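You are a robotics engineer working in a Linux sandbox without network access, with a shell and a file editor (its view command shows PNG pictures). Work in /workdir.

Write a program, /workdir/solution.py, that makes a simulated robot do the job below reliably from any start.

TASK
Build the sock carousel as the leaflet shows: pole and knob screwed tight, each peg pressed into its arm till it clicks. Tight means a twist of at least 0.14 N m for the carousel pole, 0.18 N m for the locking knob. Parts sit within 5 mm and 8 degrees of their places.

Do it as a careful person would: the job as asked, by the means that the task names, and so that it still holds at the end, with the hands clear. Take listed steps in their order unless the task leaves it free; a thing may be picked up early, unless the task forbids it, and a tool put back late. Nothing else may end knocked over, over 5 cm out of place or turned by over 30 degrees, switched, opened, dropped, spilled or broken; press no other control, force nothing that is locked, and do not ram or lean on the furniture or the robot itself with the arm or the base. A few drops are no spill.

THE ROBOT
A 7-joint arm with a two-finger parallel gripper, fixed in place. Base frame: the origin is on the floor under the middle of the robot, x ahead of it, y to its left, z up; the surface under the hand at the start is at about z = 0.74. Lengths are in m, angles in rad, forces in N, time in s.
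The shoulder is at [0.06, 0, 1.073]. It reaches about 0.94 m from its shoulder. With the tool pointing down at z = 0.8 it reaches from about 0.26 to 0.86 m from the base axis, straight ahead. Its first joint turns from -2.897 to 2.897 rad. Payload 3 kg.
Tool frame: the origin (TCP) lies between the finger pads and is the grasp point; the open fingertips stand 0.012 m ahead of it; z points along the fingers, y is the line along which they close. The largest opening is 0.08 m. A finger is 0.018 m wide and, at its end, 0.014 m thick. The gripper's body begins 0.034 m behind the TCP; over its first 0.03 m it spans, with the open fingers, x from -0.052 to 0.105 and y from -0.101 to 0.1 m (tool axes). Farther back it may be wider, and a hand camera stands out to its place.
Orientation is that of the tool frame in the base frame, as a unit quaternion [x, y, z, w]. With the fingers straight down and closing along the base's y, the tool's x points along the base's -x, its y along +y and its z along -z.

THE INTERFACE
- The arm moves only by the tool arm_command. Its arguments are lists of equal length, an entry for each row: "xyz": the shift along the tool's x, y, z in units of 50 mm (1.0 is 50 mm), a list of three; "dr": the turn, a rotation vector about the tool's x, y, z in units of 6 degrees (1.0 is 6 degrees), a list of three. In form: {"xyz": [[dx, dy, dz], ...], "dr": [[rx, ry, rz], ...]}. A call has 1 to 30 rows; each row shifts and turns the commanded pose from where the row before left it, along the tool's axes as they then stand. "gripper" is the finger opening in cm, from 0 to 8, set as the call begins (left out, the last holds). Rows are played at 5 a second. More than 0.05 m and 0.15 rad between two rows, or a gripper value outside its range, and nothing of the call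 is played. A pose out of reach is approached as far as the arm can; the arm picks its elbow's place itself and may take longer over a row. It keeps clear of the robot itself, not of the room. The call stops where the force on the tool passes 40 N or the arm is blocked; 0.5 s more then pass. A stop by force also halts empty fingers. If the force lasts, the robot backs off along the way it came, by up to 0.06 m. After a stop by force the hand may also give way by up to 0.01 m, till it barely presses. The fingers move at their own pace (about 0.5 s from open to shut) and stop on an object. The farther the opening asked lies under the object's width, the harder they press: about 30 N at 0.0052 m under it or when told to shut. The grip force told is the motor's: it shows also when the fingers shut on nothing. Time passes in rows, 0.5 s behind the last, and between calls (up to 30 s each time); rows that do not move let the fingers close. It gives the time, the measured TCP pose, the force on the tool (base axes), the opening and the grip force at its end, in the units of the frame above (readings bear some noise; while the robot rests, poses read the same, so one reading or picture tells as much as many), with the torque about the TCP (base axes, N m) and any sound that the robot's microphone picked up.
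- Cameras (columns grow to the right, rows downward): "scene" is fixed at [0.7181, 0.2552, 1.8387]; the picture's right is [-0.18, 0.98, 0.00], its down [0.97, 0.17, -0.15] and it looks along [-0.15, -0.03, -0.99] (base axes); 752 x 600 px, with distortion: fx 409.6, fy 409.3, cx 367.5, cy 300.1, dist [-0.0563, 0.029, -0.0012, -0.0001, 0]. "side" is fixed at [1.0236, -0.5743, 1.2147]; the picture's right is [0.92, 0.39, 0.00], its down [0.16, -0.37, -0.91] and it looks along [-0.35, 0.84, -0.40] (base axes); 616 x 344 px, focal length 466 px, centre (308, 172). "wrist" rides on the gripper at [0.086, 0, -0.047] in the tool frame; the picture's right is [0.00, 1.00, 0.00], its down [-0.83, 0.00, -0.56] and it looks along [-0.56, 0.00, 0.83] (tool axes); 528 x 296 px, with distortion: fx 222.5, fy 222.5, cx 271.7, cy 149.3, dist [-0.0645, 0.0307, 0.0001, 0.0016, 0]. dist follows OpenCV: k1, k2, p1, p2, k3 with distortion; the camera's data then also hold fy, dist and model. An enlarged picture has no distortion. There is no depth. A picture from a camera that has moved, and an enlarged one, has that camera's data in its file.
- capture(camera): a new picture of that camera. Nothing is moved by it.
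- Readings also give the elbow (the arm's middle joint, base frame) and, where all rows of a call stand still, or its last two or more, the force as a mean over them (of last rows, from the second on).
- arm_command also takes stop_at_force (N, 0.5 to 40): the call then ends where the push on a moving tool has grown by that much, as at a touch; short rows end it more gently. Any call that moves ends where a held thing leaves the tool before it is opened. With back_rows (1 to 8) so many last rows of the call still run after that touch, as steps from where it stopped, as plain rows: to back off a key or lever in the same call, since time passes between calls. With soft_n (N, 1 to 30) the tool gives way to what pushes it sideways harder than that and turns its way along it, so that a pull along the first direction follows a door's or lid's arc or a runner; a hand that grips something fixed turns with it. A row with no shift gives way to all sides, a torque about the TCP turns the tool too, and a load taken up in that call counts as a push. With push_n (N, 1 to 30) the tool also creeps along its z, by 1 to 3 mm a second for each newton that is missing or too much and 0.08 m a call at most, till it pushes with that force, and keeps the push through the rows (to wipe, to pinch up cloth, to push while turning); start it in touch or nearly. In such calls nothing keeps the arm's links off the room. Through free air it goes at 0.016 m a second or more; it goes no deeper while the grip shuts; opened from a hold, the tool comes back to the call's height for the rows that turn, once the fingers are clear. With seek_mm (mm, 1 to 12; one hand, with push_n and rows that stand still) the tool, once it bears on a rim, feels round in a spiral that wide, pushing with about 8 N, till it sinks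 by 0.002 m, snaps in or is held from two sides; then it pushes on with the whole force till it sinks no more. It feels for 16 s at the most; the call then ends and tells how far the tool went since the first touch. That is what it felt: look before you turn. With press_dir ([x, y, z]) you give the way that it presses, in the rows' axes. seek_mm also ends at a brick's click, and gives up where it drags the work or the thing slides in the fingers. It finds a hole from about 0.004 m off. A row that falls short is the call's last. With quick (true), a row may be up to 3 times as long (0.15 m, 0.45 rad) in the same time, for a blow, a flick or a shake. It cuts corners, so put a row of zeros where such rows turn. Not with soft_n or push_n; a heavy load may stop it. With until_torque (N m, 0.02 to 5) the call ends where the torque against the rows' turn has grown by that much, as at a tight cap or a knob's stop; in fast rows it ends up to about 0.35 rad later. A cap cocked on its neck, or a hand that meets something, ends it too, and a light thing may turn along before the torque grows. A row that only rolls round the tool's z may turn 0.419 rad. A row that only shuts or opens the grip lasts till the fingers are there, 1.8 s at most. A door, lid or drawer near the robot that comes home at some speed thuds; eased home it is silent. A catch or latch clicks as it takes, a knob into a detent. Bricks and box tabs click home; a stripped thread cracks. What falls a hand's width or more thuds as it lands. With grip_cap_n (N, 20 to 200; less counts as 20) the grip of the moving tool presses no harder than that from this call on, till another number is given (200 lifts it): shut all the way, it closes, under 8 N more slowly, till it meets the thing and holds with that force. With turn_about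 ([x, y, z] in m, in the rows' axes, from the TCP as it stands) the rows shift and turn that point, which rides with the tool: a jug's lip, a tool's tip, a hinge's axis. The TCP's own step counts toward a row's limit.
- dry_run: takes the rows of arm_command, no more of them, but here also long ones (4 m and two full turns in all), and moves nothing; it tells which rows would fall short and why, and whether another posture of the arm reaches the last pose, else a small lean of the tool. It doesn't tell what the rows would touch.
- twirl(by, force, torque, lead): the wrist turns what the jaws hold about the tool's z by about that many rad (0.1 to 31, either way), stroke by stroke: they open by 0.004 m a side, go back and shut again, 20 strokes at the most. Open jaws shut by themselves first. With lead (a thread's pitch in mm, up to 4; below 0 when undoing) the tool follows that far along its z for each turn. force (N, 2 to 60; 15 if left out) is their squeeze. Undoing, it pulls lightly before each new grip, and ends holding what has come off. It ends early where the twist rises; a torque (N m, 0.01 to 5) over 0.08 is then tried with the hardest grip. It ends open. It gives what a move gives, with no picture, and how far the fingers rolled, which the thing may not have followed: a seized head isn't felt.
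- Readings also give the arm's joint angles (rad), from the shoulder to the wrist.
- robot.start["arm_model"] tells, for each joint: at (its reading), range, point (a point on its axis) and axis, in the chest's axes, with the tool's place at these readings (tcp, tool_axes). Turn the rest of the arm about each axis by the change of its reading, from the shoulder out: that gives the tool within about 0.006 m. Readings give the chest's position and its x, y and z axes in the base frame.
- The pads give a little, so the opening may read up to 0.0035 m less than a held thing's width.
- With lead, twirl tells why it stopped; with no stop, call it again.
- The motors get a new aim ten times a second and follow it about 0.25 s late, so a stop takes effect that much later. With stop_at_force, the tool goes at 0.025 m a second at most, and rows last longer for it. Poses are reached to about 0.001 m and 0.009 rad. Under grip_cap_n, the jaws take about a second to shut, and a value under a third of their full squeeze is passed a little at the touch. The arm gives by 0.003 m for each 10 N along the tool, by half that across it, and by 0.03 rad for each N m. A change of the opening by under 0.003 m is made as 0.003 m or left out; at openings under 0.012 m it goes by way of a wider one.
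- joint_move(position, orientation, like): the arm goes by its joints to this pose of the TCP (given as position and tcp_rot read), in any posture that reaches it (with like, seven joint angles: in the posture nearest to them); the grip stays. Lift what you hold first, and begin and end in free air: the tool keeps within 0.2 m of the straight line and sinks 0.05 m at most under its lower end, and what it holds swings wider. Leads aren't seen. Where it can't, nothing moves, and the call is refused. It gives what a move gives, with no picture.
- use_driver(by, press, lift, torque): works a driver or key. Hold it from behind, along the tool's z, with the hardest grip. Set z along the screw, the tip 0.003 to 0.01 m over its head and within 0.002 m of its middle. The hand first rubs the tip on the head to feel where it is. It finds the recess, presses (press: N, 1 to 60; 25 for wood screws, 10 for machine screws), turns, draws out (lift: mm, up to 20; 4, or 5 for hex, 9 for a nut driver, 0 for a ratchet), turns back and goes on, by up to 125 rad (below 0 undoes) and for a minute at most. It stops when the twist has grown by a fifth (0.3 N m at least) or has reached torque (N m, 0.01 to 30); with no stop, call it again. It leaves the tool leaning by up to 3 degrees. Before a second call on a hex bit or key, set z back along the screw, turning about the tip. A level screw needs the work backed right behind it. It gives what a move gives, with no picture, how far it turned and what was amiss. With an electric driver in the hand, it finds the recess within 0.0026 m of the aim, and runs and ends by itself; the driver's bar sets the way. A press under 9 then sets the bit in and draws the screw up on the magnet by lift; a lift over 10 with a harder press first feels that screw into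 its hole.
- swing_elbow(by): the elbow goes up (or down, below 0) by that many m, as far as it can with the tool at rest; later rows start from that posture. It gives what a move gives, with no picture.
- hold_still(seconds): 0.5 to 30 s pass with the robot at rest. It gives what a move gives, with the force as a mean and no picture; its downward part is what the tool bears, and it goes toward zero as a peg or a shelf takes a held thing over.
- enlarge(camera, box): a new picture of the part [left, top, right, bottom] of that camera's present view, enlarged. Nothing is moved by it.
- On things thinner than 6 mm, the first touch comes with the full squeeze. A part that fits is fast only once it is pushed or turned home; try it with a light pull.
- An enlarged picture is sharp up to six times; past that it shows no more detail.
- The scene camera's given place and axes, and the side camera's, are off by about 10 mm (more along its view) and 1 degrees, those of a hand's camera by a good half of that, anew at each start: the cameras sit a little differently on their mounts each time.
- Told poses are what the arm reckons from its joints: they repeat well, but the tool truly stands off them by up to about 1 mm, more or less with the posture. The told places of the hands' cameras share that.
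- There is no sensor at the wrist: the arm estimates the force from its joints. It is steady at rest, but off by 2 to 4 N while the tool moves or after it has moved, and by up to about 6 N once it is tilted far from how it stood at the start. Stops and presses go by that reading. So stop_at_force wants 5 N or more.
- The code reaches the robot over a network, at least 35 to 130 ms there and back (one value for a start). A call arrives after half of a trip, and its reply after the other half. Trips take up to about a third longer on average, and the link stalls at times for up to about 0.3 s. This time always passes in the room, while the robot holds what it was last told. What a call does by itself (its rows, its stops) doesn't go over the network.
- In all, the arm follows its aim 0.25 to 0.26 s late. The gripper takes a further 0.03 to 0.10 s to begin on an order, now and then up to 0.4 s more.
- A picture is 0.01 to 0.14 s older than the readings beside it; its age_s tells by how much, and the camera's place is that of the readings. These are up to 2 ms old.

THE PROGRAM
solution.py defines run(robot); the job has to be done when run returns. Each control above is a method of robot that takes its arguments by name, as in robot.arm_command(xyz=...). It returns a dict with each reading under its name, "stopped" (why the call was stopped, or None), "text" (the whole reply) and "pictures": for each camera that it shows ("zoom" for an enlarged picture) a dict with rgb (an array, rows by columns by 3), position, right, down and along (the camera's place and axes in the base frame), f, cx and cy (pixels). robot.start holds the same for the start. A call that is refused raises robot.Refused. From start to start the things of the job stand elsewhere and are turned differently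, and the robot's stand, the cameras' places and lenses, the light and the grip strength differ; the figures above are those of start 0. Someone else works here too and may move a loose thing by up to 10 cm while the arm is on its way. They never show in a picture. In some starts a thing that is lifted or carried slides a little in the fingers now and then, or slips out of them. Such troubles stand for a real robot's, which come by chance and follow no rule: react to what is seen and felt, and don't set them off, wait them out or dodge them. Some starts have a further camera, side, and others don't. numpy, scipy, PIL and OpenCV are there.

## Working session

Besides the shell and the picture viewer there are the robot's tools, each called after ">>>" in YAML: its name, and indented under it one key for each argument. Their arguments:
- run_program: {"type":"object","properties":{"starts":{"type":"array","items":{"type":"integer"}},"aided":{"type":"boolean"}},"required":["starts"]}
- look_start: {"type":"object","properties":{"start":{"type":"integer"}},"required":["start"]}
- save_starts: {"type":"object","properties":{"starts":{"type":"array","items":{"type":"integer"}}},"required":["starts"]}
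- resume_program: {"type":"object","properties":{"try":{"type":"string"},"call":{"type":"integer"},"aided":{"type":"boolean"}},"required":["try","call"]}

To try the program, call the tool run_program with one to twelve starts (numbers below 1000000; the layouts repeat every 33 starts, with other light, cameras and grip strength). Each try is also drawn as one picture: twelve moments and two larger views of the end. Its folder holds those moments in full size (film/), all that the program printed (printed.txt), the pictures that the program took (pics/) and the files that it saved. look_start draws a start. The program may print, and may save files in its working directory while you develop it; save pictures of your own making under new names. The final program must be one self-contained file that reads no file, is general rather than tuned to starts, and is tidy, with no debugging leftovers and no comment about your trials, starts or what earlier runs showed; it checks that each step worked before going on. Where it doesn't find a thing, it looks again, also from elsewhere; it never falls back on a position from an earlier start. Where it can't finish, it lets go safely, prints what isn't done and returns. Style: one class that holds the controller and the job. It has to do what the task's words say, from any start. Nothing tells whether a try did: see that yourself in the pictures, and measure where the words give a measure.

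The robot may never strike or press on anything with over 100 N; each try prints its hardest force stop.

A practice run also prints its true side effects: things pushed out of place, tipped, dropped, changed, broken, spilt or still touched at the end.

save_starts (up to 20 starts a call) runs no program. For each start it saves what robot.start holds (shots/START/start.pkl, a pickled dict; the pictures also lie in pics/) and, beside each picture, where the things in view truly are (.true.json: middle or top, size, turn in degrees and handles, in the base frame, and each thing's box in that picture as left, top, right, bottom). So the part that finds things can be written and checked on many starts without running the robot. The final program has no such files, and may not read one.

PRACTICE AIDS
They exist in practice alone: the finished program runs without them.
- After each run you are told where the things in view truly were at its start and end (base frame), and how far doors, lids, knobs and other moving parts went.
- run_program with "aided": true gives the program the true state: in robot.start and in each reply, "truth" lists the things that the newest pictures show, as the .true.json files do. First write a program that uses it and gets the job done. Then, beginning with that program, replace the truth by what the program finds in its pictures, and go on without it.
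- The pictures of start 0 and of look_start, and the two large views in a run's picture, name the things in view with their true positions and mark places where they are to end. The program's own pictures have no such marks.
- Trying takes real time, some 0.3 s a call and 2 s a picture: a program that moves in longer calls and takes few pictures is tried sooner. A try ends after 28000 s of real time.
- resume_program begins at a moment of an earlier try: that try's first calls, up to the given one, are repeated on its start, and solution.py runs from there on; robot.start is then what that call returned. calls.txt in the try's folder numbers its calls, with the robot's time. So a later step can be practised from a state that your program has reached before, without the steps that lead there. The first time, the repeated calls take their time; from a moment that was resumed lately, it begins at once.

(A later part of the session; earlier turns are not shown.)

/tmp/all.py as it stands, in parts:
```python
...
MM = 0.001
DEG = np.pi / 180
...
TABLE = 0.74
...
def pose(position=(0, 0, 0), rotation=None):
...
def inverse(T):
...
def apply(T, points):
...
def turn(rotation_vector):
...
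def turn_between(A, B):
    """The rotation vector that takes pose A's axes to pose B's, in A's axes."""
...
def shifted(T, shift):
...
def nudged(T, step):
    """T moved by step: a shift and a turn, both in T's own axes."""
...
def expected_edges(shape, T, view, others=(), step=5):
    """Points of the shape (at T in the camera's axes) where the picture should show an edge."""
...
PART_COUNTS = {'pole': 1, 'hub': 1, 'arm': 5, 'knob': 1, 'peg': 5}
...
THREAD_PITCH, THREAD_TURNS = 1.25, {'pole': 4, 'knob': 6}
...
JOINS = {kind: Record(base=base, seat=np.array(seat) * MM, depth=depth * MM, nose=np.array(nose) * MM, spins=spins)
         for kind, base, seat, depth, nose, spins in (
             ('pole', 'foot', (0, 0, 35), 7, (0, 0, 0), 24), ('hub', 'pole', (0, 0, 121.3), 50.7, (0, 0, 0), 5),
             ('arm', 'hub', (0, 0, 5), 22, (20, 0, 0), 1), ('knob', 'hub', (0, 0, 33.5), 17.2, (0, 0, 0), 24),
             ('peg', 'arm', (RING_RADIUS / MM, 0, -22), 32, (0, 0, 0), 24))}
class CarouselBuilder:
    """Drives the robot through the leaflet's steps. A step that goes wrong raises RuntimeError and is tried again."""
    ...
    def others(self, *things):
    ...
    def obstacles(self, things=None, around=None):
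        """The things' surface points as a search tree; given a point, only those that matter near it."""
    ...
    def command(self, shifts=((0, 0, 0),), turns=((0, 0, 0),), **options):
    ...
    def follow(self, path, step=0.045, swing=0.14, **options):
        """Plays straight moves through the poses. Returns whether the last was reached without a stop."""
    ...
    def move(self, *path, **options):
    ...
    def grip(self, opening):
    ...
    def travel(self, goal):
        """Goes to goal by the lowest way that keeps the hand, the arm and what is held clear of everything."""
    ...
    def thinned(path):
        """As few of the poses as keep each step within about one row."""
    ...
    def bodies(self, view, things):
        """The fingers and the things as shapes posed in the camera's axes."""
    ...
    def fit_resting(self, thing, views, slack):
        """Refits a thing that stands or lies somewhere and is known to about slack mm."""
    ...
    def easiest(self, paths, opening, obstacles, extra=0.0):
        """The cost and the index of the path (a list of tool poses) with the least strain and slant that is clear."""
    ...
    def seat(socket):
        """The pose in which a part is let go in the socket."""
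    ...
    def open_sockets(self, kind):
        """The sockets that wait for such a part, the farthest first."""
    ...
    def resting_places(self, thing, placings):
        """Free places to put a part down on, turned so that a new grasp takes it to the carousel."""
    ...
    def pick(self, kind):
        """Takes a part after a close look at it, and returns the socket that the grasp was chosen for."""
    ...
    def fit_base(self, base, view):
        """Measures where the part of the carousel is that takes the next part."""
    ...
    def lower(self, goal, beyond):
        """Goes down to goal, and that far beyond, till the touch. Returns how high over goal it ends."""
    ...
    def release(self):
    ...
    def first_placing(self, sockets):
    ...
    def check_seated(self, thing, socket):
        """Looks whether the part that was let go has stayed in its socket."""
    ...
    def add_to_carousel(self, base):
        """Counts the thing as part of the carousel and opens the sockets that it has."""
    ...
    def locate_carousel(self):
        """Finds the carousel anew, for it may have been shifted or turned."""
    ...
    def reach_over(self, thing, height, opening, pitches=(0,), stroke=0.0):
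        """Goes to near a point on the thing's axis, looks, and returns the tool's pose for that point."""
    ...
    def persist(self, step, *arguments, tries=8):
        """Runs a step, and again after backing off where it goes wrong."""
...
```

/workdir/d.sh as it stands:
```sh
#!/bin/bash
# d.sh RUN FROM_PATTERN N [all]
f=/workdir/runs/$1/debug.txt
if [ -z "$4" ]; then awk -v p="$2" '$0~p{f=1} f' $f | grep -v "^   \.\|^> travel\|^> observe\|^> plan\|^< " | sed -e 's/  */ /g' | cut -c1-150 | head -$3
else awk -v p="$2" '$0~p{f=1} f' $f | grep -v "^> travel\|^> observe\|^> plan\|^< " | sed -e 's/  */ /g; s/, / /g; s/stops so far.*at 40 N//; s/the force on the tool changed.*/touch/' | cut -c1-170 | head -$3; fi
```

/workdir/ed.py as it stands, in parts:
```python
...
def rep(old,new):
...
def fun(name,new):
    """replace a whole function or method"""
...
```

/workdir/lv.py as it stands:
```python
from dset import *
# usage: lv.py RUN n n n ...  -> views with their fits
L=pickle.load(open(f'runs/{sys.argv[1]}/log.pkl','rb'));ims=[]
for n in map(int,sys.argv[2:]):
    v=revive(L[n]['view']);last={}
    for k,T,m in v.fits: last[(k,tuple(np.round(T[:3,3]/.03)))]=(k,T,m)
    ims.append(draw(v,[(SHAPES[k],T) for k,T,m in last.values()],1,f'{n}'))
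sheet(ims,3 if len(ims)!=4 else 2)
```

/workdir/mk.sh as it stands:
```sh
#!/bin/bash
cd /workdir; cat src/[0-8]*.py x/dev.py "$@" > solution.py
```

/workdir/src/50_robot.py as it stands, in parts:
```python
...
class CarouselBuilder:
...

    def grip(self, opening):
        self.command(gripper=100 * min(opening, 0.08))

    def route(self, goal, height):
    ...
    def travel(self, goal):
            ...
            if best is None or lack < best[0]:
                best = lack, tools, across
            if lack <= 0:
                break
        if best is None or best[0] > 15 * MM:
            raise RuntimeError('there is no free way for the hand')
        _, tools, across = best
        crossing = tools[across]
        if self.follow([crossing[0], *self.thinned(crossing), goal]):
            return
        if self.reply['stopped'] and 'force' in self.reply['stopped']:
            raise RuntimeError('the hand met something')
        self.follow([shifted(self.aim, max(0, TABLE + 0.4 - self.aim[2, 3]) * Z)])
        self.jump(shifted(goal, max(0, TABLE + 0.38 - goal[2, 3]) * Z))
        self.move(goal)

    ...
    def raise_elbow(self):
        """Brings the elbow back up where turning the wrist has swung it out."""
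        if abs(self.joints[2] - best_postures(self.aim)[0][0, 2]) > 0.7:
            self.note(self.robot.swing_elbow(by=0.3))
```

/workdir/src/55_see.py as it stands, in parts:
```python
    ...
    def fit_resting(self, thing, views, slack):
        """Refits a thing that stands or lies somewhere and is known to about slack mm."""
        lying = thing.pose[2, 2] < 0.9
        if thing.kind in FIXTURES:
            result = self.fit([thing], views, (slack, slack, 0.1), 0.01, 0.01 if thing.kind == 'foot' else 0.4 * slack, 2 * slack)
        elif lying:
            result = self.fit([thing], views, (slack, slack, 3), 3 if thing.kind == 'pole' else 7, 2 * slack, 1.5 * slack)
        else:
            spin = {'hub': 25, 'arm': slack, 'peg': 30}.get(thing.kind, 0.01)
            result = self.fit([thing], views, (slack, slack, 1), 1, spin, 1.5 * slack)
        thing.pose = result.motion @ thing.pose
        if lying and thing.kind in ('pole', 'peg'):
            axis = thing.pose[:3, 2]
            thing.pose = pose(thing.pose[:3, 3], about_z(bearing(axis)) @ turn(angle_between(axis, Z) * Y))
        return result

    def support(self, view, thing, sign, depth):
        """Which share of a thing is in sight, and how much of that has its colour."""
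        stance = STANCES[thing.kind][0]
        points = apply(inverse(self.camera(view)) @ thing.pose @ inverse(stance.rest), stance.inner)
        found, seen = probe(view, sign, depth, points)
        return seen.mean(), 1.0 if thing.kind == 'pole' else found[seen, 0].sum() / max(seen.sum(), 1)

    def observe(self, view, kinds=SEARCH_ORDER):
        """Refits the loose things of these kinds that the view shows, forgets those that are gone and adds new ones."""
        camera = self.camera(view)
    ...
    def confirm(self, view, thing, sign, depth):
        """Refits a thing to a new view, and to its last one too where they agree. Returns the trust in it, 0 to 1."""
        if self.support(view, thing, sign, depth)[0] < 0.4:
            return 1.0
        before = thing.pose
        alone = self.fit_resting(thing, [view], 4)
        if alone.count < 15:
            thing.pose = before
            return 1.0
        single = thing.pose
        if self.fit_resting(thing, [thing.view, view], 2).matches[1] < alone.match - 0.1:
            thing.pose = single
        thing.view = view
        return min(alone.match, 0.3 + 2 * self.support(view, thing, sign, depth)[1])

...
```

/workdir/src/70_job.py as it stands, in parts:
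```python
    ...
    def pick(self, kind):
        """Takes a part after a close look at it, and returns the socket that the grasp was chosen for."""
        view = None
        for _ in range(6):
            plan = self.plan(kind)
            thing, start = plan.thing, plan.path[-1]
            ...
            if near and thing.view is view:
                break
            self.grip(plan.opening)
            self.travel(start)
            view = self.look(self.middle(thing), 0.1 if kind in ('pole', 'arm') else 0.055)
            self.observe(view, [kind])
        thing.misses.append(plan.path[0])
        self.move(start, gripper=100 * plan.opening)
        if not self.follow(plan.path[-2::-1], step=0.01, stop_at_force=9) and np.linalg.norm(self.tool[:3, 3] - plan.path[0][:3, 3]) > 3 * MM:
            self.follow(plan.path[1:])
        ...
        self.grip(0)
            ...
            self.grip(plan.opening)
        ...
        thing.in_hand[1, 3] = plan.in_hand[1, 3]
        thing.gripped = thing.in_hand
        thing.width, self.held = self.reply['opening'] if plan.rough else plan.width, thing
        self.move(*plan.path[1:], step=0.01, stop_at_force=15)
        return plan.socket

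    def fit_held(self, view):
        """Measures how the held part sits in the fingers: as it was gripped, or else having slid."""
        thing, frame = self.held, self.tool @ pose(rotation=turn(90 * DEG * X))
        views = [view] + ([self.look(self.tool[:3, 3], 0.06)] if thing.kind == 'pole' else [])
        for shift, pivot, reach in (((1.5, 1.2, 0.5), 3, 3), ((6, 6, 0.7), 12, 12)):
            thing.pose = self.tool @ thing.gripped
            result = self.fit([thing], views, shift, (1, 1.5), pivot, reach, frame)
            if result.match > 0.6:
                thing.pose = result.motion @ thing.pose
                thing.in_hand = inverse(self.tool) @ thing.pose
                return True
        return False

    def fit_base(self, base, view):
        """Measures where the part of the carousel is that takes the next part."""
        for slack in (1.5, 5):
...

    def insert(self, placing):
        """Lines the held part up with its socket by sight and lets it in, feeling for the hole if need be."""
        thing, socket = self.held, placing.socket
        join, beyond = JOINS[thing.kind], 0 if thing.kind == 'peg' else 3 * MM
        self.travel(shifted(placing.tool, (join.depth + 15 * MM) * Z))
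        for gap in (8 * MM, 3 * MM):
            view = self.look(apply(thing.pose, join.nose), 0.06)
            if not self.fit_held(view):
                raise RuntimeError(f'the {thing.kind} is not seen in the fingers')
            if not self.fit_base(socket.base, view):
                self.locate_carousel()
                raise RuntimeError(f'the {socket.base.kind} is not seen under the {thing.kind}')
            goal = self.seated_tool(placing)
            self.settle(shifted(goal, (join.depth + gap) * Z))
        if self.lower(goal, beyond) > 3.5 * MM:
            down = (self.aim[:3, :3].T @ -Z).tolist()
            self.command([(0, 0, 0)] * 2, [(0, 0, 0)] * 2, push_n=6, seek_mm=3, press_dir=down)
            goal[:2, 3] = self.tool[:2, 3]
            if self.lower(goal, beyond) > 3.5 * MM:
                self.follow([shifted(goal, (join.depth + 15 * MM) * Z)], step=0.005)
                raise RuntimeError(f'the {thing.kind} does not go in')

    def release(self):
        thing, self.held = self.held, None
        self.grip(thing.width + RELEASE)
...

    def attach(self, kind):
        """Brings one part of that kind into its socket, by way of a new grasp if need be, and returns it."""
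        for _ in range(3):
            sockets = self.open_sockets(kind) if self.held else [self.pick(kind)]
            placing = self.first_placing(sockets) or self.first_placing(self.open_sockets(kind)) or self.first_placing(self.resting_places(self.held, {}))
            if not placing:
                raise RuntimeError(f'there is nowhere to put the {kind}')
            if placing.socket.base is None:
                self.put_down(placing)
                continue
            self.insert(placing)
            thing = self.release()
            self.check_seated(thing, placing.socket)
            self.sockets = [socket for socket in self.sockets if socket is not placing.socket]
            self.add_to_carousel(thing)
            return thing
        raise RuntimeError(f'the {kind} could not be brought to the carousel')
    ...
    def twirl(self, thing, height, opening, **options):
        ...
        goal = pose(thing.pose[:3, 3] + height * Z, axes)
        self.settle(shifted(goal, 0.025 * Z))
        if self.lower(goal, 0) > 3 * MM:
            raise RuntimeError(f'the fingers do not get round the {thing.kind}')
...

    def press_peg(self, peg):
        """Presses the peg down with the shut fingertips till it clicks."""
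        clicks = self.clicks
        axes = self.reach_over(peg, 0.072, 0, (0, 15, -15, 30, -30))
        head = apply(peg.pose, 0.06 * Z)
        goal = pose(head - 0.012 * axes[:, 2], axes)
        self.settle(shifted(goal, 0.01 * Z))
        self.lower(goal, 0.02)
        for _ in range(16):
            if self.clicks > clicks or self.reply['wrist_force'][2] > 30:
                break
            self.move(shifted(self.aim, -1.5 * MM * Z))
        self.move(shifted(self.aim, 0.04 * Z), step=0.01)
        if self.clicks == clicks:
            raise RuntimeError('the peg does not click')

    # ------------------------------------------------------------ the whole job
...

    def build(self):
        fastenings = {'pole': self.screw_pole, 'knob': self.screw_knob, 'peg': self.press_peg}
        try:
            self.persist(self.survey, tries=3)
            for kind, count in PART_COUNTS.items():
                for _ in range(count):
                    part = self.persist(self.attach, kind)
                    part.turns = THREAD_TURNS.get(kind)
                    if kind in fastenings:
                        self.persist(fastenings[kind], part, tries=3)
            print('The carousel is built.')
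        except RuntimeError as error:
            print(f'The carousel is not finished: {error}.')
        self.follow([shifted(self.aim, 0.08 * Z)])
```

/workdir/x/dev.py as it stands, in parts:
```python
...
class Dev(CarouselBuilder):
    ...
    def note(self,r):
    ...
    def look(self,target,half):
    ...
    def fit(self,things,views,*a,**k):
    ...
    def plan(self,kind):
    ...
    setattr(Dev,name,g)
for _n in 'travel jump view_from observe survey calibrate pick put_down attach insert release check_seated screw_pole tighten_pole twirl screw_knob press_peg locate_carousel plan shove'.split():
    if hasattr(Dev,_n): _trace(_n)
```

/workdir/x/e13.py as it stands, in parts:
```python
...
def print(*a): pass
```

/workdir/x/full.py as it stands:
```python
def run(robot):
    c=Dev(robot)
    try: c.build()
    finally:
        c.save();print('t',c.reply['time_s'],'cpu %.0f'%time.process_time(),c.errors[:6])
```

View /workdir/v/a.png

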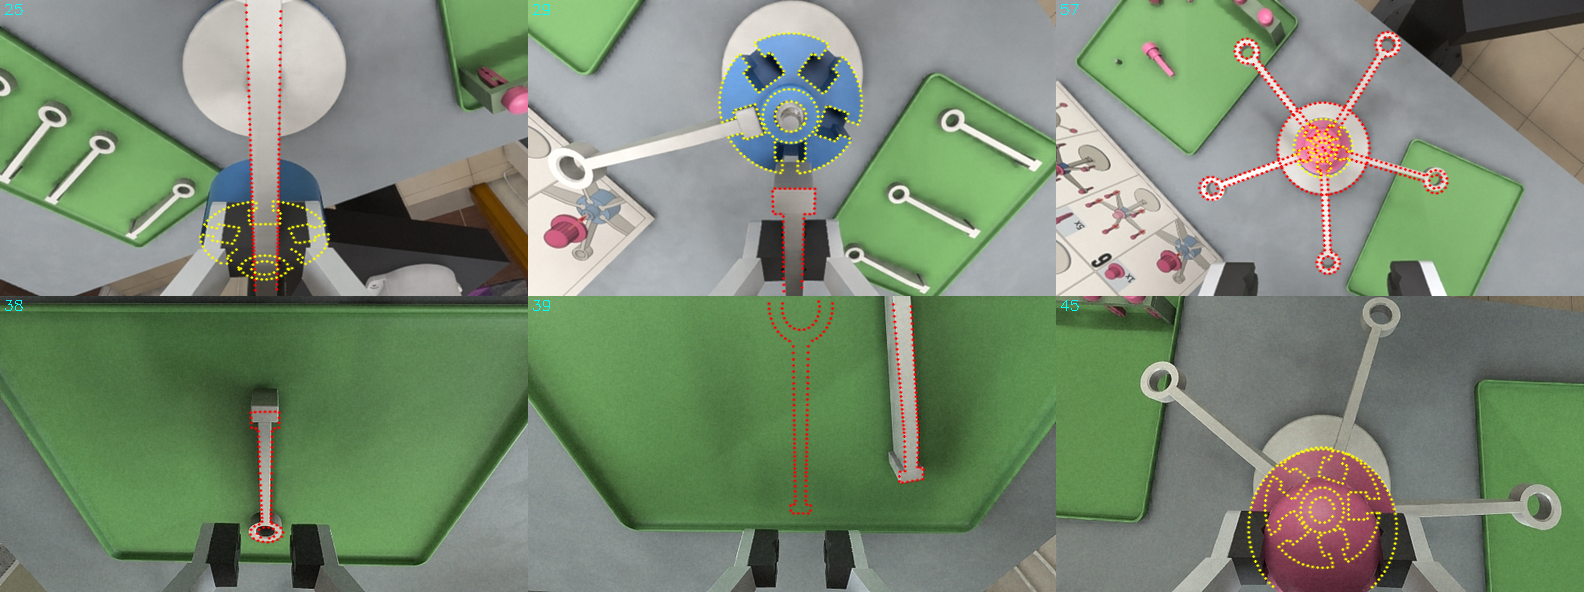

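```bash
cd /workdir && ls runs/023_start3/pics | wc -l; python - <<'EOF'
from ed import *
fun('settle','''
    def trim(self):
        """In free air, corrects the aim by half its gap to the measured pose; the other half is taken for friction."""
        self.aim = nudged(self.aim, 0.5 * np.append(apply(inverse(self.aim), self.tool[:3, 3]), turn_between(self.aim, self.tool)))

    def settle(self, goal, tolerance=0.35 * MM):
        """Moves to goal through free air and takes out what the arm's friction leaves of the way."""
        for _ in range(4):
            self.move(goal)
            self.trim()
            if np.linalg.norm(goal[:2, 3] - self.tool[:2, 3]) < tolerance:
                break
''')
rep('''        if self.follow([crossing[0], *self.thinned(crossing), goal]):
            return
''','''        if self.follow([crossing[0], *self.thinned(crossing), goal]):
            return self.trim()
''')
rep('''            self.note(self.robot.swing_elbow(by=0.3))
''','''            self.note(self.robot.swing_elbow(by=0.3))
            self.aim = self.tool
''')
rep('''    def grip(self, opening):
        self.command(gripper=100 * min(opening, 0.08))''','''    def grip(self, opening):
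        if abs(min(opening, 0.08) - self.reply['opening']) > MM:
            self.command(gripper=100 * min(opening, 0.08))''')
rep('''        if self.fit_resting(thing, [thing.view, view], 2).matches[1] < alone.match - 0.1:''','''        if single[2, 2] < 0.9 and self.fit_resting(thing, [thing.view, view], 2).matches[1] < alone.match - 0.1:''')
rep("Refits a thing to a new view, and to its last one too where they agree.","Refits a thing to a new view, and a lying one to its last view too where they agree.")
rep("(slack, slack, 1), 1, spin, 1.5 * slack)","(slack, slack, 0.4), 1, spin, 1.5 * slack)")
rep('''        self.move(start, gripper=100 * plan.opening)
''','''        self.grip(plan.opening)
        self.settle(start, MM)
''')
fun('fit_held','''
    def fit_held(self, view):
        """Measures how the held part sits in the fingers: as it was gripped, or else having slid."""
        thing, frame = self.held, self.tool @ pose(rotation=turn(90 * DEG * X))
        views = [view] + ([self.look(self.tool[:3, 3], 0.06)] if thing.kind == 'pole' else [])
        for shift, pivot, reach in (((1.5, 1.2, 0.5), 3, 3), ((6, 6, 0.7), 12, 12)):
            thing.pose = self.tool @ thing.gripped
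            result = self.fit([thing], views, shift, (1, 1.5), pivot, reach, frame)
            if result.match > 0.6:
                thing.pose = result.motion @ thing.pose
                thing.in_hand = inverse(self.tool) @ thing.pose
                return
        thing.setbacks += 1
        raise RuntimeError(f'the {thing.kind} is not seen in the fingers')
''')
rep('''                    thing.pose = result.motion @ thing.pose
                return True
        return False

    def seated_tool''','''                    thing.pose = result.motion @ thing.pose
                return
        self.locate_carousel()
        raise RuntimeError(f'the {base.kind} is not seen in its place')

    def peek(self, base, target):
        """Steps aside to measure a part of the carousel that the hand or its load hides."""
        above = shifted(self.aim, 0.03 * Z)
        paths = [[shifted(above, side * above[:3, 1]), above] for side in (0.05, -0.05)]
        aside = paths[self.easiest(paths, self.reply['opening'], self.obstacles())[1] or 0][0]
        self.move(above, aside)
        self.fit_base(base, self.look(target, 0.06))
        self.move(above)

    def seated_tool''')
fun('insert','''
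    def insert(self, placing):
        """Lines the held part up with its socket by sight and lets it in, feeling for the hole if need be."""
        thing, base = self.held, placing.socket.base
        join, beyond = JOINS[thing.kind], 0 if thing.kind == 'peg' else 3 * MM
        thing.setbacks += 1
        self.travel(shifted(placing.tool, (join.depth + 15 * MM) * Z))
        for gap, tolerance, may_peek in ((8 * MM, 3 * MM, True), (3 * MM, 0.35 * MM, False)):
            view = self.look(apply(thing.pose, join.nose), 0.06)
            self.fit_held(view)
            if len(expected_edges(*self.bodies(view, [base])[1], view, self.bodies(view, self.others(base)))[0]) > 30:
                self.fit_base(base, view)
            elif may_peek:
                self.peek(base, apply(self.seat(placing.socket), join.nose + join.depth * Z))
            goal = self.seated_tool(placing)
            self.settle(shifted(goal, (join.depth + gap) * Z), tolerance)
        if self.lower(goal, beyond) > 3.5 * MM:
            down = (self.aim[:3, :3].T @ -Z).tolist()
            self.command([(0, 0, 0)] * 2, [(0, 0, 0)] * 2, push_n=6, seek_mm=3, press_dir=down)
            goal[:2, 3] = self.tool[:2, 3]
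            if self.lower(goal, beyond) > 3.5 * MM:
                self.follow([shifted(goal, (join.depth + 15 * MM) * Z)], step=0.005)
                raise RuntimeError(f'the {thing.kind} does not go in')
''')
rep("        thing.gripped = thing.in_hand\n","        thing.gripped, thing.setbacks = thing.in_hand, 0\n")
fun('attach','''
    def attach(self, kind):
        """Brings one part of that kind into its socket, by way of a new grasp if need be, and returns it."""
        for _ in range(4):
            sockets = ([] if self.held else [self.pick(kind)]) + self.open_sockets(kind)
            placing = self.held.setbacks < 3 and self.first_placing(sockets)
            if placing and placing.socket.base:
                self.insert(placing)
                thing = self.release()
                self.check_seated(thing, placing.socket)
                self.sockets = [socket for socket in self.sockets if socket is not placing.socket]
                self.add_to_carousel(thing)
                return thing
            self.put_down(placing)
        raise RuntimeError(f'the {kind} could not be brought to the carousel')
''')
fun('put_down','''
    def put_down(self, placing=None):
        """Lays the held part down, on any free place unless one is given."""
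        placing = placing or self.first_placing(self.resting_places(self.held, {}))
        if not placing:
            raise RuntimeError(f'there is nowhere to put the {self.held.kind}')
        self.travel(shifted(placing.tool, placing.socket.depth * Z))
        self.lower(placing.tool, 0)
        self.release().misses = []
''')
fun('press_peg','''
    def press_peg(self, peg):
        """Presses the peg down with the shut fingertips till it clicks."""
        axes = self.reach_over(peg, 0.072, 0, (0, 15, -15, 30, -30))
        goal = pose(apply(peg.pose, 0.06 * Z) - 0.012 * axes[:, 2], axes)
        self.settle(shifted(goal, 0.01 * Z), MM)
        touch, clicks = self.lower(goal, 0.02) + goal[2, 3], self.clicks
        for depth in [5 * MM] + 9 * [2 * MM]:
            self.command([-depth * axes[2]])
            self.aim = shifted(self.aim, -depth * Z)
            if self.clicks > clicks or self.reply['wrist_force'][2] > 28 or self.tool[2, 3] < touch - 12 * MM:
                break
        self.move(shifted(goal, 0.03 * Z), step=0.008)
        if self.clicks == clicks:
            raise RuntimeError('the peg does not click')
''')
rep('''        self.settle(shifted(goal, 0.025 * Z))
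''','''        self.settle(shifted(goal, 0.025 * Z), 2 * MM)
''')
fun('build','''
    def build(self):
        fastenings = {'pole': self.screw_pole, 'knob': self.screw_knob, 'peg': self.press_peg}
        steps = [kind for kind, count in PART_COUNTS.items() for _ in range(count)]
        try:
            self.persist(self.survey, tries=3)
            while steps:
                part = self.persist(self.attach, steps[0])
                part.turns = THREAD_TURNS.get(part.kind)
                if part.kind in fastenings:
                    self.persist(fastenings[part.kind], part, tries=3)
                steps.pop(0)
            print('The carousel is built.')
        except RuntimeError as error:
            print(f'The carousel is not finished, for {error}. Still to be fitted: {", ".join(steps)}.')
        self.withdraw()

    def withdraw(self):
        """Puts down what is still held and takes the hand clear."""
        try:
            if self.held:
                self.persist(self.put_down, tries=2)
        except RuntimeError:
            self.held = None
            self.lower(self.aim, self.aim[2, 3] - TABLE - 0.02)
            self.grip(0.08)
        self.follow([shifted(self.aim, 0.1 * Z)])
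''')
open('src/90_run.py','w').write('''

def run(robot):
    CarouselBuilder(robot).build()
''')
EOF
sed -i "s/locate_carousel plan shove/locate_carousel plan shove peek/" x/dev.py
./mk.sh x/full.py; (for i in $(seq 1 8); do sleep 120; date; top -bn1 | head -14 | tail -9; done > /tmp/top.log 2>&1 &)
```

```text
130
```

>>> run_program:
  starts: [1,2,3,4,6,11]

```text
start 1: the program ran to its end; ended at 331 s after 123 calls; force stops 0; side effects: none; picture: runs/024_start1/film.png
truly, at the start (base frame, m): weighted carousel foot middle [0.304, 0.587, 0.761], turned 112.0 degrees; slotted hub middle [0.569, 0.587, 0.764], turned -36.0 degrees; carousel arm middle [0.002, 0.473, 0.755], turned -14.0 degrees; carousel arm middle [0.016, 0.528, 0.755], turned -14.0 degrees; carousel arm middle [0.029, 0.582, 0.755], turned -14.0 degrees; carousel arm middle [0.043, 0.636, 0.755], turned -14.0 degrees; carousel arm middle [0.057, 0.691, 0.755], turned -14.0 degrees; carousel pole middle [0.663, 0.561, 0.759], turned -149.0 degrees; locking knob middle [0.629, 0.5, 0.76], turned -17.0 degrees; swivel peg middle [0.498, 0.446, 0.777], turned -17.0 degrees; swivel peg middle [0.546, 0.431, 0.777], turned -17.0 degrees; swivel peg middle [0.703, 0.483, 0.752], turned 169.0 degrees; swivel peg middle [0.594, 0.453, 0.753], turned 96.0 degrees; swivel peg middle [0.604, 0.4, 0.753], turned 45.0 degrees; green arm tray middle [0.029, 0.582, 0.746], turned -14.0 degrees
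truly, at the end (base frame, m): weighted carousel foot middle [0.304, 0.587, 0.761], turned 112.0 degrees; slotted hub middle [0.569, 0.587, 0.764], turned -36.0 degrees; carousel arm middle [0.002, 0.473, 0.755], turned -14.0 degrees; carousel arm middle [0.016, 0.528, 0.755], turned -14.0 degrees; carousel arm middle [0.029, 0.582, 0.755], turned -14.0 degrees; carousel arm middle [0.043, 0.636, 0.755], turned -14.0 degrees; carousel arm middle [0.057, 0.691, 0.755], turned -14.0 degrees; carousel pole middle [0.332, 0.442, 0.755], turned 30.0 degrees; locking knob middle [0.629, 0.5, 0.76], turned -17.0 degrees; swivel peg middle [0.498, 0.446, 0.777], turned -17.0 degrees; swivel peg middle [0.546, 0.431, 0.777], turned -17.0 degrees; swivel peg middle [0.703, 0.483, 0.752], turned 169.0 degrees; swivel peg middle [0.594, 0.453, 0.753], turned 96.0 degrees; swivel peg middle [0.604, 0.4, 0.753], turned 45.0 degrees; green peg tray middle [0.624, 0.517, 0.767], turned -17.0 degrees; green arm tray middle [0.029, 0.582, 0.746], turned -14.0 degrees
The carousel is not finished, for the foot is not seen in its place. Still to be fitted: pole, hub, arm, arm, arm, arm, arm, knob, peg, peg, peg, peg, peg.
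t 331.2 cpu 115 ['peek@137: the foot is not seen in its place', 'peek@149: the foot is not seen in its place', 'peek@162: the foot is not seen in its place', 'peek@214: the foot is not seen in its place', 'peek@227: the foot is not seen in its place', 'peek@240: the foot is not seen in its place']

start 2: the program ran to its end; ended at 717 s after 272 calls; force stops 0; side effects: none; picture: runs/024_start2/film.png
truly, at the start (base frame, m): weighted carousel foot middle [0.344, 0.492, 0.761], turned -91.0 degrees; slotted hub middle [0.526, 0.572, 0.76], turned -24.0 degrees; carousel arm middle [0.053, 0.414, 0.755], turned -3.0 degrees; carousel arm middle [0.056, 0.47, 0.755], turned -3.0 degrees; carousel arm middle [0.059, 0.525, 0.755], turned -3.0 degrees; carousel arm middle [0.062, 0.581, 0.755], turned -3.0 degrees; carousel arm middle [0.064, 0.637, 0.755], turned -3.0 degrees; carousel pole middle [0.733, 0.461, 0.759], turned 150.0 degrees; locking knob middle [0.779, 0.391, 0.76], turned -101.0 degrees; swivel peg middle [0.573, 0.322, 0.777], turned -9.0 degrees; swivel peg middle [0.622, 0.314, 0.777], turned -9.0 degrees; swivel peg middle [0.708, 0.413, 0.752], turned 24.0 degrees; swivel peg middle [0.752, 0.338, 0.752], turned 2.0 degrees; swivel peg middle [0.702, 0.352, 0.752], turned 34.0 degrees; green arm tray middle [0.059, 0.525, 0.746], turned -3.0 degrees
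truly, at the end (base frame, m): weighted carousel foot middle [0.346, 0.492, 0.761], turned -99.0 degrees; slotted hub middle [0.347, 0.492, 0.91], turned 179.0 degrees; carousel arm middle [0.321, 0.414, 0.904], turned -108.0 degrees; carousel arm middle [0.321, 0.57, 0.905], turned 108.0 degrees; carousel arm middle [0.413, 0.444, 0.903], turned -35.0 degrees; carousel arm middle [0.413, 0.541, 0.904], turned 37.0 degrees; carousel arm middle [0.264, 0.496, 0.905], turned 177.0 degrees; carousel pole middle [0.346, 0.492, 0.856], turned -17.0 degrees; locking knob middle [0.347, 0.492, 0.933], turned -84.0 degrees; swivel peg middle [0.459, 0.539, 0.997], turned -158.0 degrees; swivel peg middle [0.41, 0.527, 0.999], turned -156.0 degrees; swivel peg middle [0.493, 0.338, 0.884], turned 88.0 degrees; swivel peg middle [0.421, 0.371, 0.908], turned -144.0 degrees; swivel peg middle [0.406, 0.343, 0.899], turned -179.0 degrees; green peg tray middle [0.383, 0.425, 0.951], turned -166.0 degrees; leaflet middle [0.619, 0.735, 0.873], turned -11.0 degrees
The carousel is not finished, for there is nowhere to put the peg. Still to be fitted: peg, peg, peg, peg, peg.
t 717.3 cpu 153 ['insert@681: the peg is not seen in the fingers', 'insert@683: the peg is not seen in the fingers', 'put_down@683: there is nowhere to put the peg', 'put_down@683: there is nowhere to put the peg', 'put_down@683: there is nowhere to put the peg', 'put_down@683: there is nowhere to put the peg']

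start 3: the program ran to its end; ended at 843 s after 343 calls; force stops 0; side effects: none; picture: runs/024_start3/film.png
truly, at the start (base frame, m): weighted carousel foot middle [0.442, 0.372, 0.761], turned 133.0 degrees; slotted hub middle [0.669, 0.248, 0.764], turned -50.0 degrees; carousel arm middle [0.212, 0.47, 0.755], turned -33.0 degrees; carousel arm middle [0.242, 0.517, 0.755], turned -33.0 degrees; carousel arm middle [0.273, 0.563, 0.755], turned -33.0 degrees; carousel arm middle [0.304, 0.61, 0.755], turned -33.0 degrees; carousel arm middle [0.334, 0.657, 0.755], turned -33.0 degrees; carousel pole middle [0.743, 0.141, 0.759], turned 96.0 degrees; locking knob middle [0.631, 0.138, 0.76], turned -50.0 degrees; swivel peg middle [0.491, 0.164, 0.777], turned -50.0 degrees; swivel peg middle [0.524, 0.126, 0.777], turned -50.0 degrees; swivel peg middle [0.685, 0.178, 0.752], turned 118.0 degrees; swivel peg middle [0.63, 0.063, 0.752], turned 122.0 degrees; swivel peg middle [0.665, 0.057, 0.753], turned 154.0 degrees; green peg tray middle [0.636, 0.155, 0.767], turned -50.0 degrees
truly, at the end (base frame, m): weighted carousel foot middle [0.442, 0.378, 0.761], turned 120.0 degrees; slotted hub middle [0.442, 0.378, 0.91], turned 157.0 degrees; carousel arm middle [0.485, 0.309, 0.904], turned -59.0 degrees; carousel arm middle [0.522, 0.399, 0.904], turned 14.0 degrees; carousel arm middle [0.366, 0.41, 0.905], turned 158.0 degrees; carousel arm middle [0.448, 0.46, 0.904], turned 85.0 degrees; carousel arm middle [0.388, 0.316, 0.905], turned -131.0 degrees; carousel pole middle [0.442, 0.378, 0.856], turned -12.0 degrees; locking knob middle [0.442, 0.378, 0.933], turned -75.0 degrees; swivel peg middle [0.574, 0.412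, 0.885], turned -145.0 degrees; swivel peg middle [0.453, 0.515, 0.885], turned 128.0 degrees; swivel peg middle [0.685, 0.178, 0.752], turned 118.0 degrees; swivel peg middle [0.63, 0.063, 0.752], turned 120.0 degrees; swivel peg middle [0.387, 0.274, 0.749], turned 100.0 degrees; green peg tray middle [0.636, 0.155, 0.767], turned -50.0 degrees; leaflet middle [0.843, 0.408, 0.873], turned -59.0 degrees
The carousel is not finished, for there is nowhere to put the peg. Still to be fitted: peg, peg, peg.
t 842.8 cpu 143 ['insert@752: the peg is not seen in the fingers', 'insert@754: the peg is not seen in the fingers', 'insert@806: the peg is not seen in the fingers', 'insert@808: the peg is not seen in the fingers', 'put_down@808: there is nowhere to put the peg', 'put_down@808: there is nowhere to put the peg']

start 4: the program ran to its end; ended at 249 s after 111 calls; force stops 0; side effects: none; picture: runs/024_start4/film.png
truly, at the start (base frame, m): weighted carousel foot middle [0.479, 0.314, 0.761], turned -95.0 degrees; slotted hub middle [0.684, 0.193, 0.764], turned 63.0 degrees; carousel arm middle [0.146, 0.358, 0.755], turned -40.0 degrees; carousel arm middle [0.182, 0.401, 0.755], turned -40.0 degrees; carousel arm middle [0.218, 0.444, 0.755], turned -40.0 degrees; carousel arm middle [0.254, 0.487, 0.755], turned -40.0 degrees; carousel arm middle [0.29, 0.529, 0.755], turned -40.0 degrees; carousel pole middle [0.745, 0.12, 0.759], turned 38.0 degrees; locking knob middle [0.655, 0.078, 0.76], turned -113.0 degrees; swivel peg middle [0.524, 0.094, 0.777], turned -33.0 degrees; swivel peg middle [0.566, 0.067, 0.777], turned -33.0 degrees; swivel peg middle [0.731, -0.016, 0.76], turned -128.0 degrees; swivel peg middle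 [0.687, 0.004, 0.752], turned -72.0 degrees; swivel peg middle [0.757, 0.025, 0.759], turned -138.0 degrees; green arm tray middle [0.218, 0.444, 0.746], turned -40.0 degrees
truly, at the end (base frame, m): weighted carousel foot middle [0.479, 0.314, 0.761], turned -95.0 degrees; slotted hub middle [0.684, 0.193, 0.764], turned 63.0 degrees; carousel arm middle [0.146, 0.358, 0.755], turned -40.0 degrees; carousel arm middle [0.182, 0.401, 0.755], turned -40.0 degrees; carousel arm middle [0.218, 0.444, 0.755], turned -40.0 degrees; carousel arm middle [0.254, 0.487, 0.755], turned -40.0 degrees; carousel arm middle [0.29, 0.529, 0.755], turned -40.0 degrees; carousel pole middle [0.397, 0.41, 0.755], turned -53.0 degrees; locking knob middle [0.655, 0.078, 0.76], turned -113.0 degrees; swivel peg middle [0.524, 0.094, 0.777], turned -33.0 degrees; swivel peg middle [0.566, 0.067, 0.777], turned -33.0 degrees; swivel peg middle [0.731, -0.016, 0.76], turned -128.0 degrees; swivel peg middle [0.687, 0.004, 0.752], turned -71.0 degrees; swivel peg middle [0.757, 0.025, 0.759], turned -138.0 degrees; green arm tray middle [0.218, 0.444, 0.746], turned -40.0 degrees; green peg tray middle [0.665, 0.127, 0.767], turned -33.0 degrees
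The carousel is not finished, for the foot is not seen in its place. Still to be fitted: pole, hub, arm, arm, arm, arm, arm, knob, peg, peg, peg, peg, peg.
t 249.3 cpu 80 ['peek@67: the foot is not seen in its place', 'peek@80: the foot is not seen in its place', 'peek@92: the foot is not seen in its place', 'peek@142: the foot is not seen in its place', 'peek@152: the foot is not seen in its place', 'peek@162: the foot is not seen in its place']

start 6: the program ran to its end; ended at 763 s after 330 calls; force stops 0; side effects: none; picture: runs/024_start6/film.png
truly, at the start (base frame, m): weighted carousel foot middle [0.366, 0.599, 0.761], turned 174.0 degrees; slotted hub middle [0.569, 0.588, 0.764], turned 87.0 degrees; carousel arm middle [0.035, 0.498, 0.755], turned -19.0 degrees; carousel arm middle [0.054, 0.551, 0.755], turned -19.0 degrees; carousel arm middle [0.072, 0.604, 0.755], turned -19.0 degrees; carousel arm middle [0.09, 0.657, 0.755], turned -19.0 degrees; carousel arm middle [0.108, 0.71, 0.755], turned -19.0 degrees; carousel pole middle [0.613, 0.479, 0.759], turned -173.0 degrees; locking knob middle [0.697, 0.436, 0.76], turned -101.0 degrees; swivel peg middle [0.498, 0.424, 0.777], turned -15.0 degrees; swivel peg middle [0.546, 0.411, 0.777], turned -15.0 degrees; swivel peg middle [0.733, 0.505, 0.756], turned 165.0 degrees; swivel peg middle [0.676, 0.565, 0.752], turned -104.0 degrees; swivel peg middle [0.618, 0.524, 0.752], turned 77.0 degrees; green peg tray middle [0.621, 0.5, 0.767], turned -15.0 degrees
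truly, at the end (base frame, m): weighted carousel foot middle [0.37, 0.592, 0.761], turned 157.0 degrees; slotted hub middle [0.37, 0.593, 0.91], turned -36.0 degrees; carousel arm middle [0.437, 0.545, 0.904], turned -35.0 degrees; carousel arm middle [0.288, 0.593, 0.904], turned -180.0 degrees; carousel arm middle [0.437, 0.64, 0.904], turned 36.0 degrees; carousel arm middle [0.344, 0.514, 0.904], turned -108.0 degrees; carousel arm middle [0.344, 0.671, 0.904], turned 109.0 degrees; carousel pole middle [0.37, 0.592, 0.856], turned -28.0 degrees; locking knob middle [0.37, 0.592, 0.933], turned -172.0 degrees; swivel peg middle [0.497, 0.422, 0.777], turned -15.0 degrees; swivel peg middle [0.481, 0.672, 0.885], turned -124.0 degrees; swivel peg middle [0.732, 0.505, 0.755], turned 165.0 degrees; swivel peg middle [0.676, 0.564, 0.752], turned -104.0 degrees; swivel peg middle [0.618, 0.523, 0.752], turned 78.0 degrees; leaflet middle [0.672, 0.804, 0.873], turned -4.0 degrees; green peg tray middle [0.621, 0.499, 0.767], turned -14.0 degrees
The carousel is not finished, for the peg does not click. Still to be fitted: peg, peg, peg, peg, peg.
t 762.7 cpu 34 ['tighten_pole@209: the pole is not seen on the carousel', 'press_peg@733: the peg does not click', 'press_peg@747: the peg does not click', 'press_peg@761: the peg does not click']

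start 11: the program ran to its end; ended at 685 s after 251 calls; force stops 0; side effects: carousel right tipped; picture: runs/024_start11/film.png
truly, at the start (base frame, m): weighted carousel foot middle [0.469, 0.413, 0.761], turned -177.0 degrees; slotted hub middle [0.719, 0.306, 0.764], turned -113.0 degrees; carousel arm middle [0.162, 0.455, 0.755], turned -26.0 degrees; carousel arm middle [0.186, 0.505, 0.755], turned -26.0 degrees; carousel arm middle [0.211, 0.556, 0.755], turned -26.0 degrees; carousel arm middle [0.235, 0.606, 0.755], turned -26.0 degrees; carousel arm middle [0.259, 0.657, 0.755], turned -26.0 degrees; carousel pole middle [0.845, 0.197, 0.83], turned -8.0 degrees; locking knob middle [0.704, 0.1, 0.76], turned 51.0 degrees; swivel peg middle [0.581, 0.135, 0.777], turned -27.0 degrees; swivel peg middle [0.626, 0.113, 0.777], turned -27.0 degrees; swivel peg middle [0.77, 0.097, 0.753], turned 20.0 degrees; swivel peg middle [0.807, 0.227, 0.752], turned 172.0 degrees; swivel peg middle [0.775, 0.198, 0.752], turned -2.0 degrees; green arm tray middle [0.211, 0.556, 0.746], turned -26.0 degrees
truly, at the end (base frame, m): weighted carousel foot middle [0.469, 0.412, 0.761], turned 175.0 degrees; slotted hub middle [0.47, 0.412, 0.91], turned 158.0 degrees; carousel arm middle [0.51, 0.34, 0.903], turned -62.0 degrees; carousel arm middle [0.393, 0.44, 0.905], turned 160.0 degrees; carousel arm middle [0.419, 0.347, 0.904], turned -127.0 degrees; carousel arm middle [0.473, 0.494, 0.905], turned 88.0 degrees; carousel arm middle [0.549, 0.434, 0.904], turned 16.0 degrees; carousel pole middle [0.469, 0.412, 0.856], turned -150.0 degrees; locking knob middle [0.469, 0.412, 0.933], turned 51.0 degrees; swivel peg middle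 [0.642, 0.442, 0.927], turned -123.0 degrees; swivel peg middle [0.622, 0.396, 0.928], turned -104.0 degrees; swivel peg middle [0.824, -0.016, 0.749], turned 25.0 degrees; swivel peg middle [0.824, 0.236, 0.749], turned 166.0 degrees; swivel peg middle [0.982, 0.075, 0.749], turned -161.0 degrees; green peg tray middle [0.669, 0.318, 0.856], turned -115.0 degrees; leaflet middle [0.864, 0.488, 0.873], turned -43.0 degrees
The carousel is not finished, for there is nowhere to put the peg. Still to be fitted: peg, peg, peg, peg, peg.
t 684.8 cpu 146 ['insert@649: the peg is not seen in the fingers', 'insert@651: the peg is not seen in the fingers', 'put_down@651: there is nowhere to put the peg', 'put_down@651: there is nowhere to put the peg', 'put_down@651: there is nowhere to put the peg', 'put_down@651: there is nowhere to put the peg']
```

```bash
cd /workdir; head -12 /tmp/top.log | cut -c1-90; for s in 2 11; do ./d.sh 024_start$s "attach peg" 22 a | grep -v "^look\|^>" | sed 's/q \[[^]]*\]//'; echo; done
```

```text
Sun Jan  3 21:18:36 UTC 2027

  PID USER      PR  NI    VIRT    RES    SHR S  %CPU  %MEM     TIME+ COMMAND
 1875 agent     20   0  513888 134700  53448 R  99.1   3.3   0:37.59 python3.13
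 1896 agent     20   0  519232 140900  53556 S   5.0   3.5   0:08.99 python3.13
    1 root      10 -10   72696  18912   9960 S   0.0   0.5   0:05.97 process_a+
    2 root      20   0       0      0      0 S   0.0   0.0   0:00.00 kthreadd
    3 root      20   0       0      0      0 S   0.0   0.0   0:00.00 pool_work+
    4 root       0 -20       0      0      0 I   0.0   0.0   0:00.00 kworker/R+
    5 root       0 -20       0      0      0 I   0.0   0.0   0:00.00 kworker/R+
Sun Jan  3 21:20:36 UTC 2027

 plan peg [573. 322. 785.] c0.5 slant 0 lean 0 w22 o36 2 in_hand [-0. -0. 52.]
 .201 652.8 [ 374.6 535.6 1115.5] F [-0.7 -1.5 -1.2] Mz -0.07 o 0.0359 
 .202 656.4 [573.1 321.5 859. ] F [-0.5 -0.1 1.3] Mz -0.03 o 0.0359 
 fit peg [56] match [0.89] n 19 [ 0. -0.5 0.1] [0.1 0.7 0.3] at [727.8 367.6 748. ] tilt 81.5
 fit peg [11 56] match [0.85 0.84] n 39 [ 0. 0.1 -0.2] [-1.7 -0.6 0.5] at [727.8 367.8 747.5] tilt 81.1
 fit peg [56] match [0.82] n 22 [ 0.7 -0.3 0.7] [ 0.1 0.2 -0.8] at [736.9 424.4 749. ] tilt 82.0
 fit peg [11 56] match [0.86 0.82] n 43 [-0.4 0.1 -0. ] [1.1 1.2 0.9] at [736.2 425.1 748.5] tilt 81.4
 fit peg [56] match [0.9] n 21 [ 1.2 -0.2 0.1] [ 0. -0. -13.3] at [623.7 313.5 747. ] tilt 0.0
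 fit peg [56] match [1.] n 30 [ 0.6 -0.2 0.1] [0. 0. 4.3] at [573.4 322. 747.1] tilt 0.0
 plan peg [573. 322. 785.] c0.0 slant 0 lean 0 w22 o36 2 in_hand [-0. 0. 52.]
 .203 660.5 [572.3 322.1 858.4] F [-1.2 -0.3 0.5] Mz 0.02 o 0.0359 
 .204 661.3 [573.6 321.6 859.1] F [-0.7 0.2 0.5] Mz 0.02 o 0.0359 
 .205 664.3 [573.8 321.6 799.1] F [0.1 -0.8 0.8] Mz 0.05 o 0.0359 
 .206 665.3 [573.7 321.4 799.1] F [-0.7 -1.3 1.3] Mz -0.22 o 0.0238 
 .207 668.3 [573.1 321.4 858.1] F [0.1 -0.3 -4.2] Mz -0.27 o 0.0238 
 .208 669.6 [573.2 321.2 858.1] F [-1.0 -0.9 -2.5] Mz -0.26 o 0.0238  out of reach approached as far as the arm can: row 1
 .209 676.4 [529.6 459.4 981.6] F [2.4 0.2 1.2] Mz -0.48 o 0.0254 
 .210 681.8 [468.9 562.6 976. ] F [3.8 1.4 6.1] Mz -0.13 o 0.0211 

 plan peg [624. 112. 785.] c0.5 slant 0 lean 0 w22 o36 2 in_hand [ 0. -0. 52.]
 .186 630.8 [ 478.1 465. 1115.2] F [-0.8 -3.0 1.2] Mz 0.02 o 0.036 
 .187 634.9 [625.1 112.4 858.4] F [0.3 0.6 1.4] Mz 0.04 o 0.036 
 fit peg [53] match [0.97] n 29 [0. 1.4 0.1] [-0. 0.1 0.3] at [578.5 135.8 747.1] tilt 0.1
 fit peg [53] match [1.] n 31 [0.8 1. 0.1] [0. 0. 0.8] at [624.4 112.9 747.1] tilt 0.0
 plan peg [624. 113. 785.] c0.0 slant 0 lean 0 w22 o36 2 in_hand [-0. 0. 52.]
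 .188 638.5 [624.2 113.7 858.5] F [-0.7 0.9 1.6] Mz 0.13 o 0.036 
 .189 641.4 [624.6 113.3 799.8] F [-2.8 -0.7 1.8] Mz 0.14 o 0.036 
 .190 642.4 [624.5 113.3 799.9] F [-3.8 -1.5 2.3] Mz 0.09 o 0.0238 
 .191 645.4 [624.4 113.2 859.8] F [-0.3 -2.6 -3.3] Mz 0.01 o 0.0238 
 .192 649.3 [598.4 453.3 972. ] F [-1.3 -0.8 -0.2] Mz 0.07 o 0.0238 
 fit peg [54] match [0.34] n 70 [ 0.6 0.2 -0. ] [-0.1 0. 0.6] at [598.4 453.2 919. ] tilt 0.7
 fit peg [54] match [0.36] n 72 [ 1.6 -0.5 -0.1] [-0.1 -0. 1.2] at [598.2 452.7 919.7] tilt 1.2
! insert RuntimeError('the peg is not seen in the fingers')
 .193 651.1 [599.3 451.3 971.2] F [-1.2 -0.5 0.8] Mz 0.11 o 0.0238 
```

```bash
cd /workdir && ./d.sh 024_start6 "attach peg" 52 a | grep -v "^look\|^>" | sed 's/q \[[^]]*\]//'; python lv.py 024_start11 $(grep -A14 "attach peg" runs/024_start11/debug.txt | grep -m1 "^look" | cut -d' ' -f2 | awk '{print $1, $1+1}')
```

```text
 plan peg [545. 409. 785.] c0.5 slant 15 lean 0 w22 o36 2 in_hand [-13.5 0. 50.2]
 .213 685.8 [ 376. 592.4 1121.1] F [0.9 -1.0 -1.2] Mz 0.09 o 0.0358 
 .214 688.9 [544.9 408.6 858.5] F [0.1 -0.6 0.3] Mz 0.01 o 0.0358 
 fit peg [57] match [1.] n 34 [1. 1.1 0.1] [ 0.1 0. -1.6] at [497.7 423.4 747.1] tilt 0.1
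 fit peg [57] match [1.] n 36 [1.8 0.9 0.1] [ 0. 0. -2.4] at [547.1 410.4 747.1] tilt 0.0
 fit peg [57] match [0.9] n 31 [1.2 1. 0.7] [-0.6 0.3 -1.1] at [626. 552.3 748.8] tilt 81.5
 fit peg [9 57] match [0.86 0.94] n 54 [-0.8 -0.3 0.8] [0.5 0.3 0.8] at [624.6 552.2 749.9] tilt 81.9
 plan peg [547. 410. 785.] c0.4 slant 15 lean 0 w22 o36 2 in_hand [-13.4 0. 58.7]
 .215 691.9 [547.5 409.6 866.9] F [0.4 -0.4 0.8] Mz 0.11 o 0.0358 
 .216 692.7 [548.7 409.4 867.7] F [0.5 -0.3 0.8] Mz 0.07 o 0.0358 
 .217 695.7 [549.4 409.7 807.2] F [1.0 -1.3 1.6] Mz 0.04 o 0.0358 
 .218 696.7 [549.6 409.7 807.9] F [1.1 -0.7 3.9] Mz 0.02 o 0.0208 
 .219 699.8 [549.9 409.7 867.4] F [0.6 -1.1 -0.9] Mz 0.06 o 0.0208 
 .220 706.7 [ 516.1 600.4 1037.4] F [1.3 -3.1 0.0] Mz 0.07 o 0.0206 
 .221 711.1 [480.3 669.8 978.7] F [1.5 0.7 -0.2] Mz 0.04 o 0.0206 
 fit peg [58] match [0.73] n 56 [ 0.6 -1.6 0. ] [ 0. -0.5 -2.4] at [484.1 674. 919.8] tilt 2.8
 fit arm [58] match [0.68] n 47 [-0.6 0.5 0.1] [-0.1 -0.1 0. ] at [371.2 592.1 896.5] tilt 1.4
 .222 712.1 [480.2 669. 971.1] F [2.4 -0.1 0.3] Mz 0.05 o 0.0206 
 fit peg [59] match [0.87] n 53 [ 0.4 -1.6 0.2] [ 1. 0.2 -2.6] at [481.1 672.2 912. ] tilt 1.1
 fit arm [59] match [0.74] n 47 [-0.1 0.2 -0.1] [-0.1 -0.1 0. ] at [371. 592.2 896.3] tilt 1.3
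 .223 713.1 [480. 670.4 965.8] F [3.3 0.9 0.3] Mz 0.06 o 0.0206 
 .224 714.0 [480.1 670.3 965.7] F [3.4 1.1 0.3] Mz 0.08 o 0.0206 
 .225 716.2 [480.3 670.7 929.5] F [0.7 -0.7 -0.7] Mz 0.05 o 0.0206 
 .226 717.2 [480.2 670.7 929.6] F [0.2 -0.5 -0.5] Mz 0.12 o 0.0316 
 .227 718.4 [474.1 663.9 973.4] F [0.9 -1.0 -1.8] Mz 0.03 o 0.0316 
 fit peg [60] match [0.97] n 35 [ 0.7 -0.4 -1.1] [-0.4 1.2 -0. ] at [481.8 671.7 856.6] tilt 1.3
 .228 719.6 [473.8 664.2 973.3] F [1.0 -0.8 -1.6] Mz 0.04 o 0.0 
 .229 721.1 [475.8 661.3 971.6] F [0.9 -0.7 -0.9] Mz 0.01 o 0.0 
 .230 722.1 [481. 669.9 938. ] F [2.0 -1.3 1.0] Mz 0.15 o 0.0 
 .231 723.6 [481.3 670.4 927.3] F [1.9 -0.9 1.8] Mz 0.07 o 0.0  heard: snap stopped in row 5: touch
 .232 724.5 [481.4 669.9 925.8] F [-0.2 -2.3 6.3] Mz 0.05 o 0.0 
 .233 725.3 [481.4 670.2 925.5] F [-0.3 -2.6 9.0] Mz 0.06 o 0.0 
 .234 726.1 [481.5 670. 925.4] F [0.2 -1.0 10.4] Mz 0.03 o 0.0 
 .235 726.9 [481.2 670. 925.3] F [1.4 -1.0 13.1] Mz 0.01 o 0.0 
 .236 727.7 [481.2 670. 925.1] F [1.5 -1.3 16.0] Mz 0.02 o 0.0 
 .237 728.5 [482. 670.7 924.5] F [1.6 -0.9 18.5] Mz 0.02 o 0.0 
 .238 729.4 [482.7 671.2 924.3] F [1.9 0.0 20.8] Mz 0.03 o 0.0 
 .239 730.2 [482.5 671. 924.2] F [2.0 0.7 23.1] Mz 0.02 o 0.0 
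 .240 731.0 [483. 671.3 923.9] F [2.2 0.9 25.3] Mz 0.0 o 0.0 
 .241 731.8 [483.7 671.8 923.2] F [2.7 0.3 27.6] Mz 0.08 o 0.0 
 .242 733.9 [481.9 668.5 958.2] F [3.8 -0.6 -2.4] Mz 0.07 o 0.0 
! press_peg RuntimeError('the peg does not click')
```

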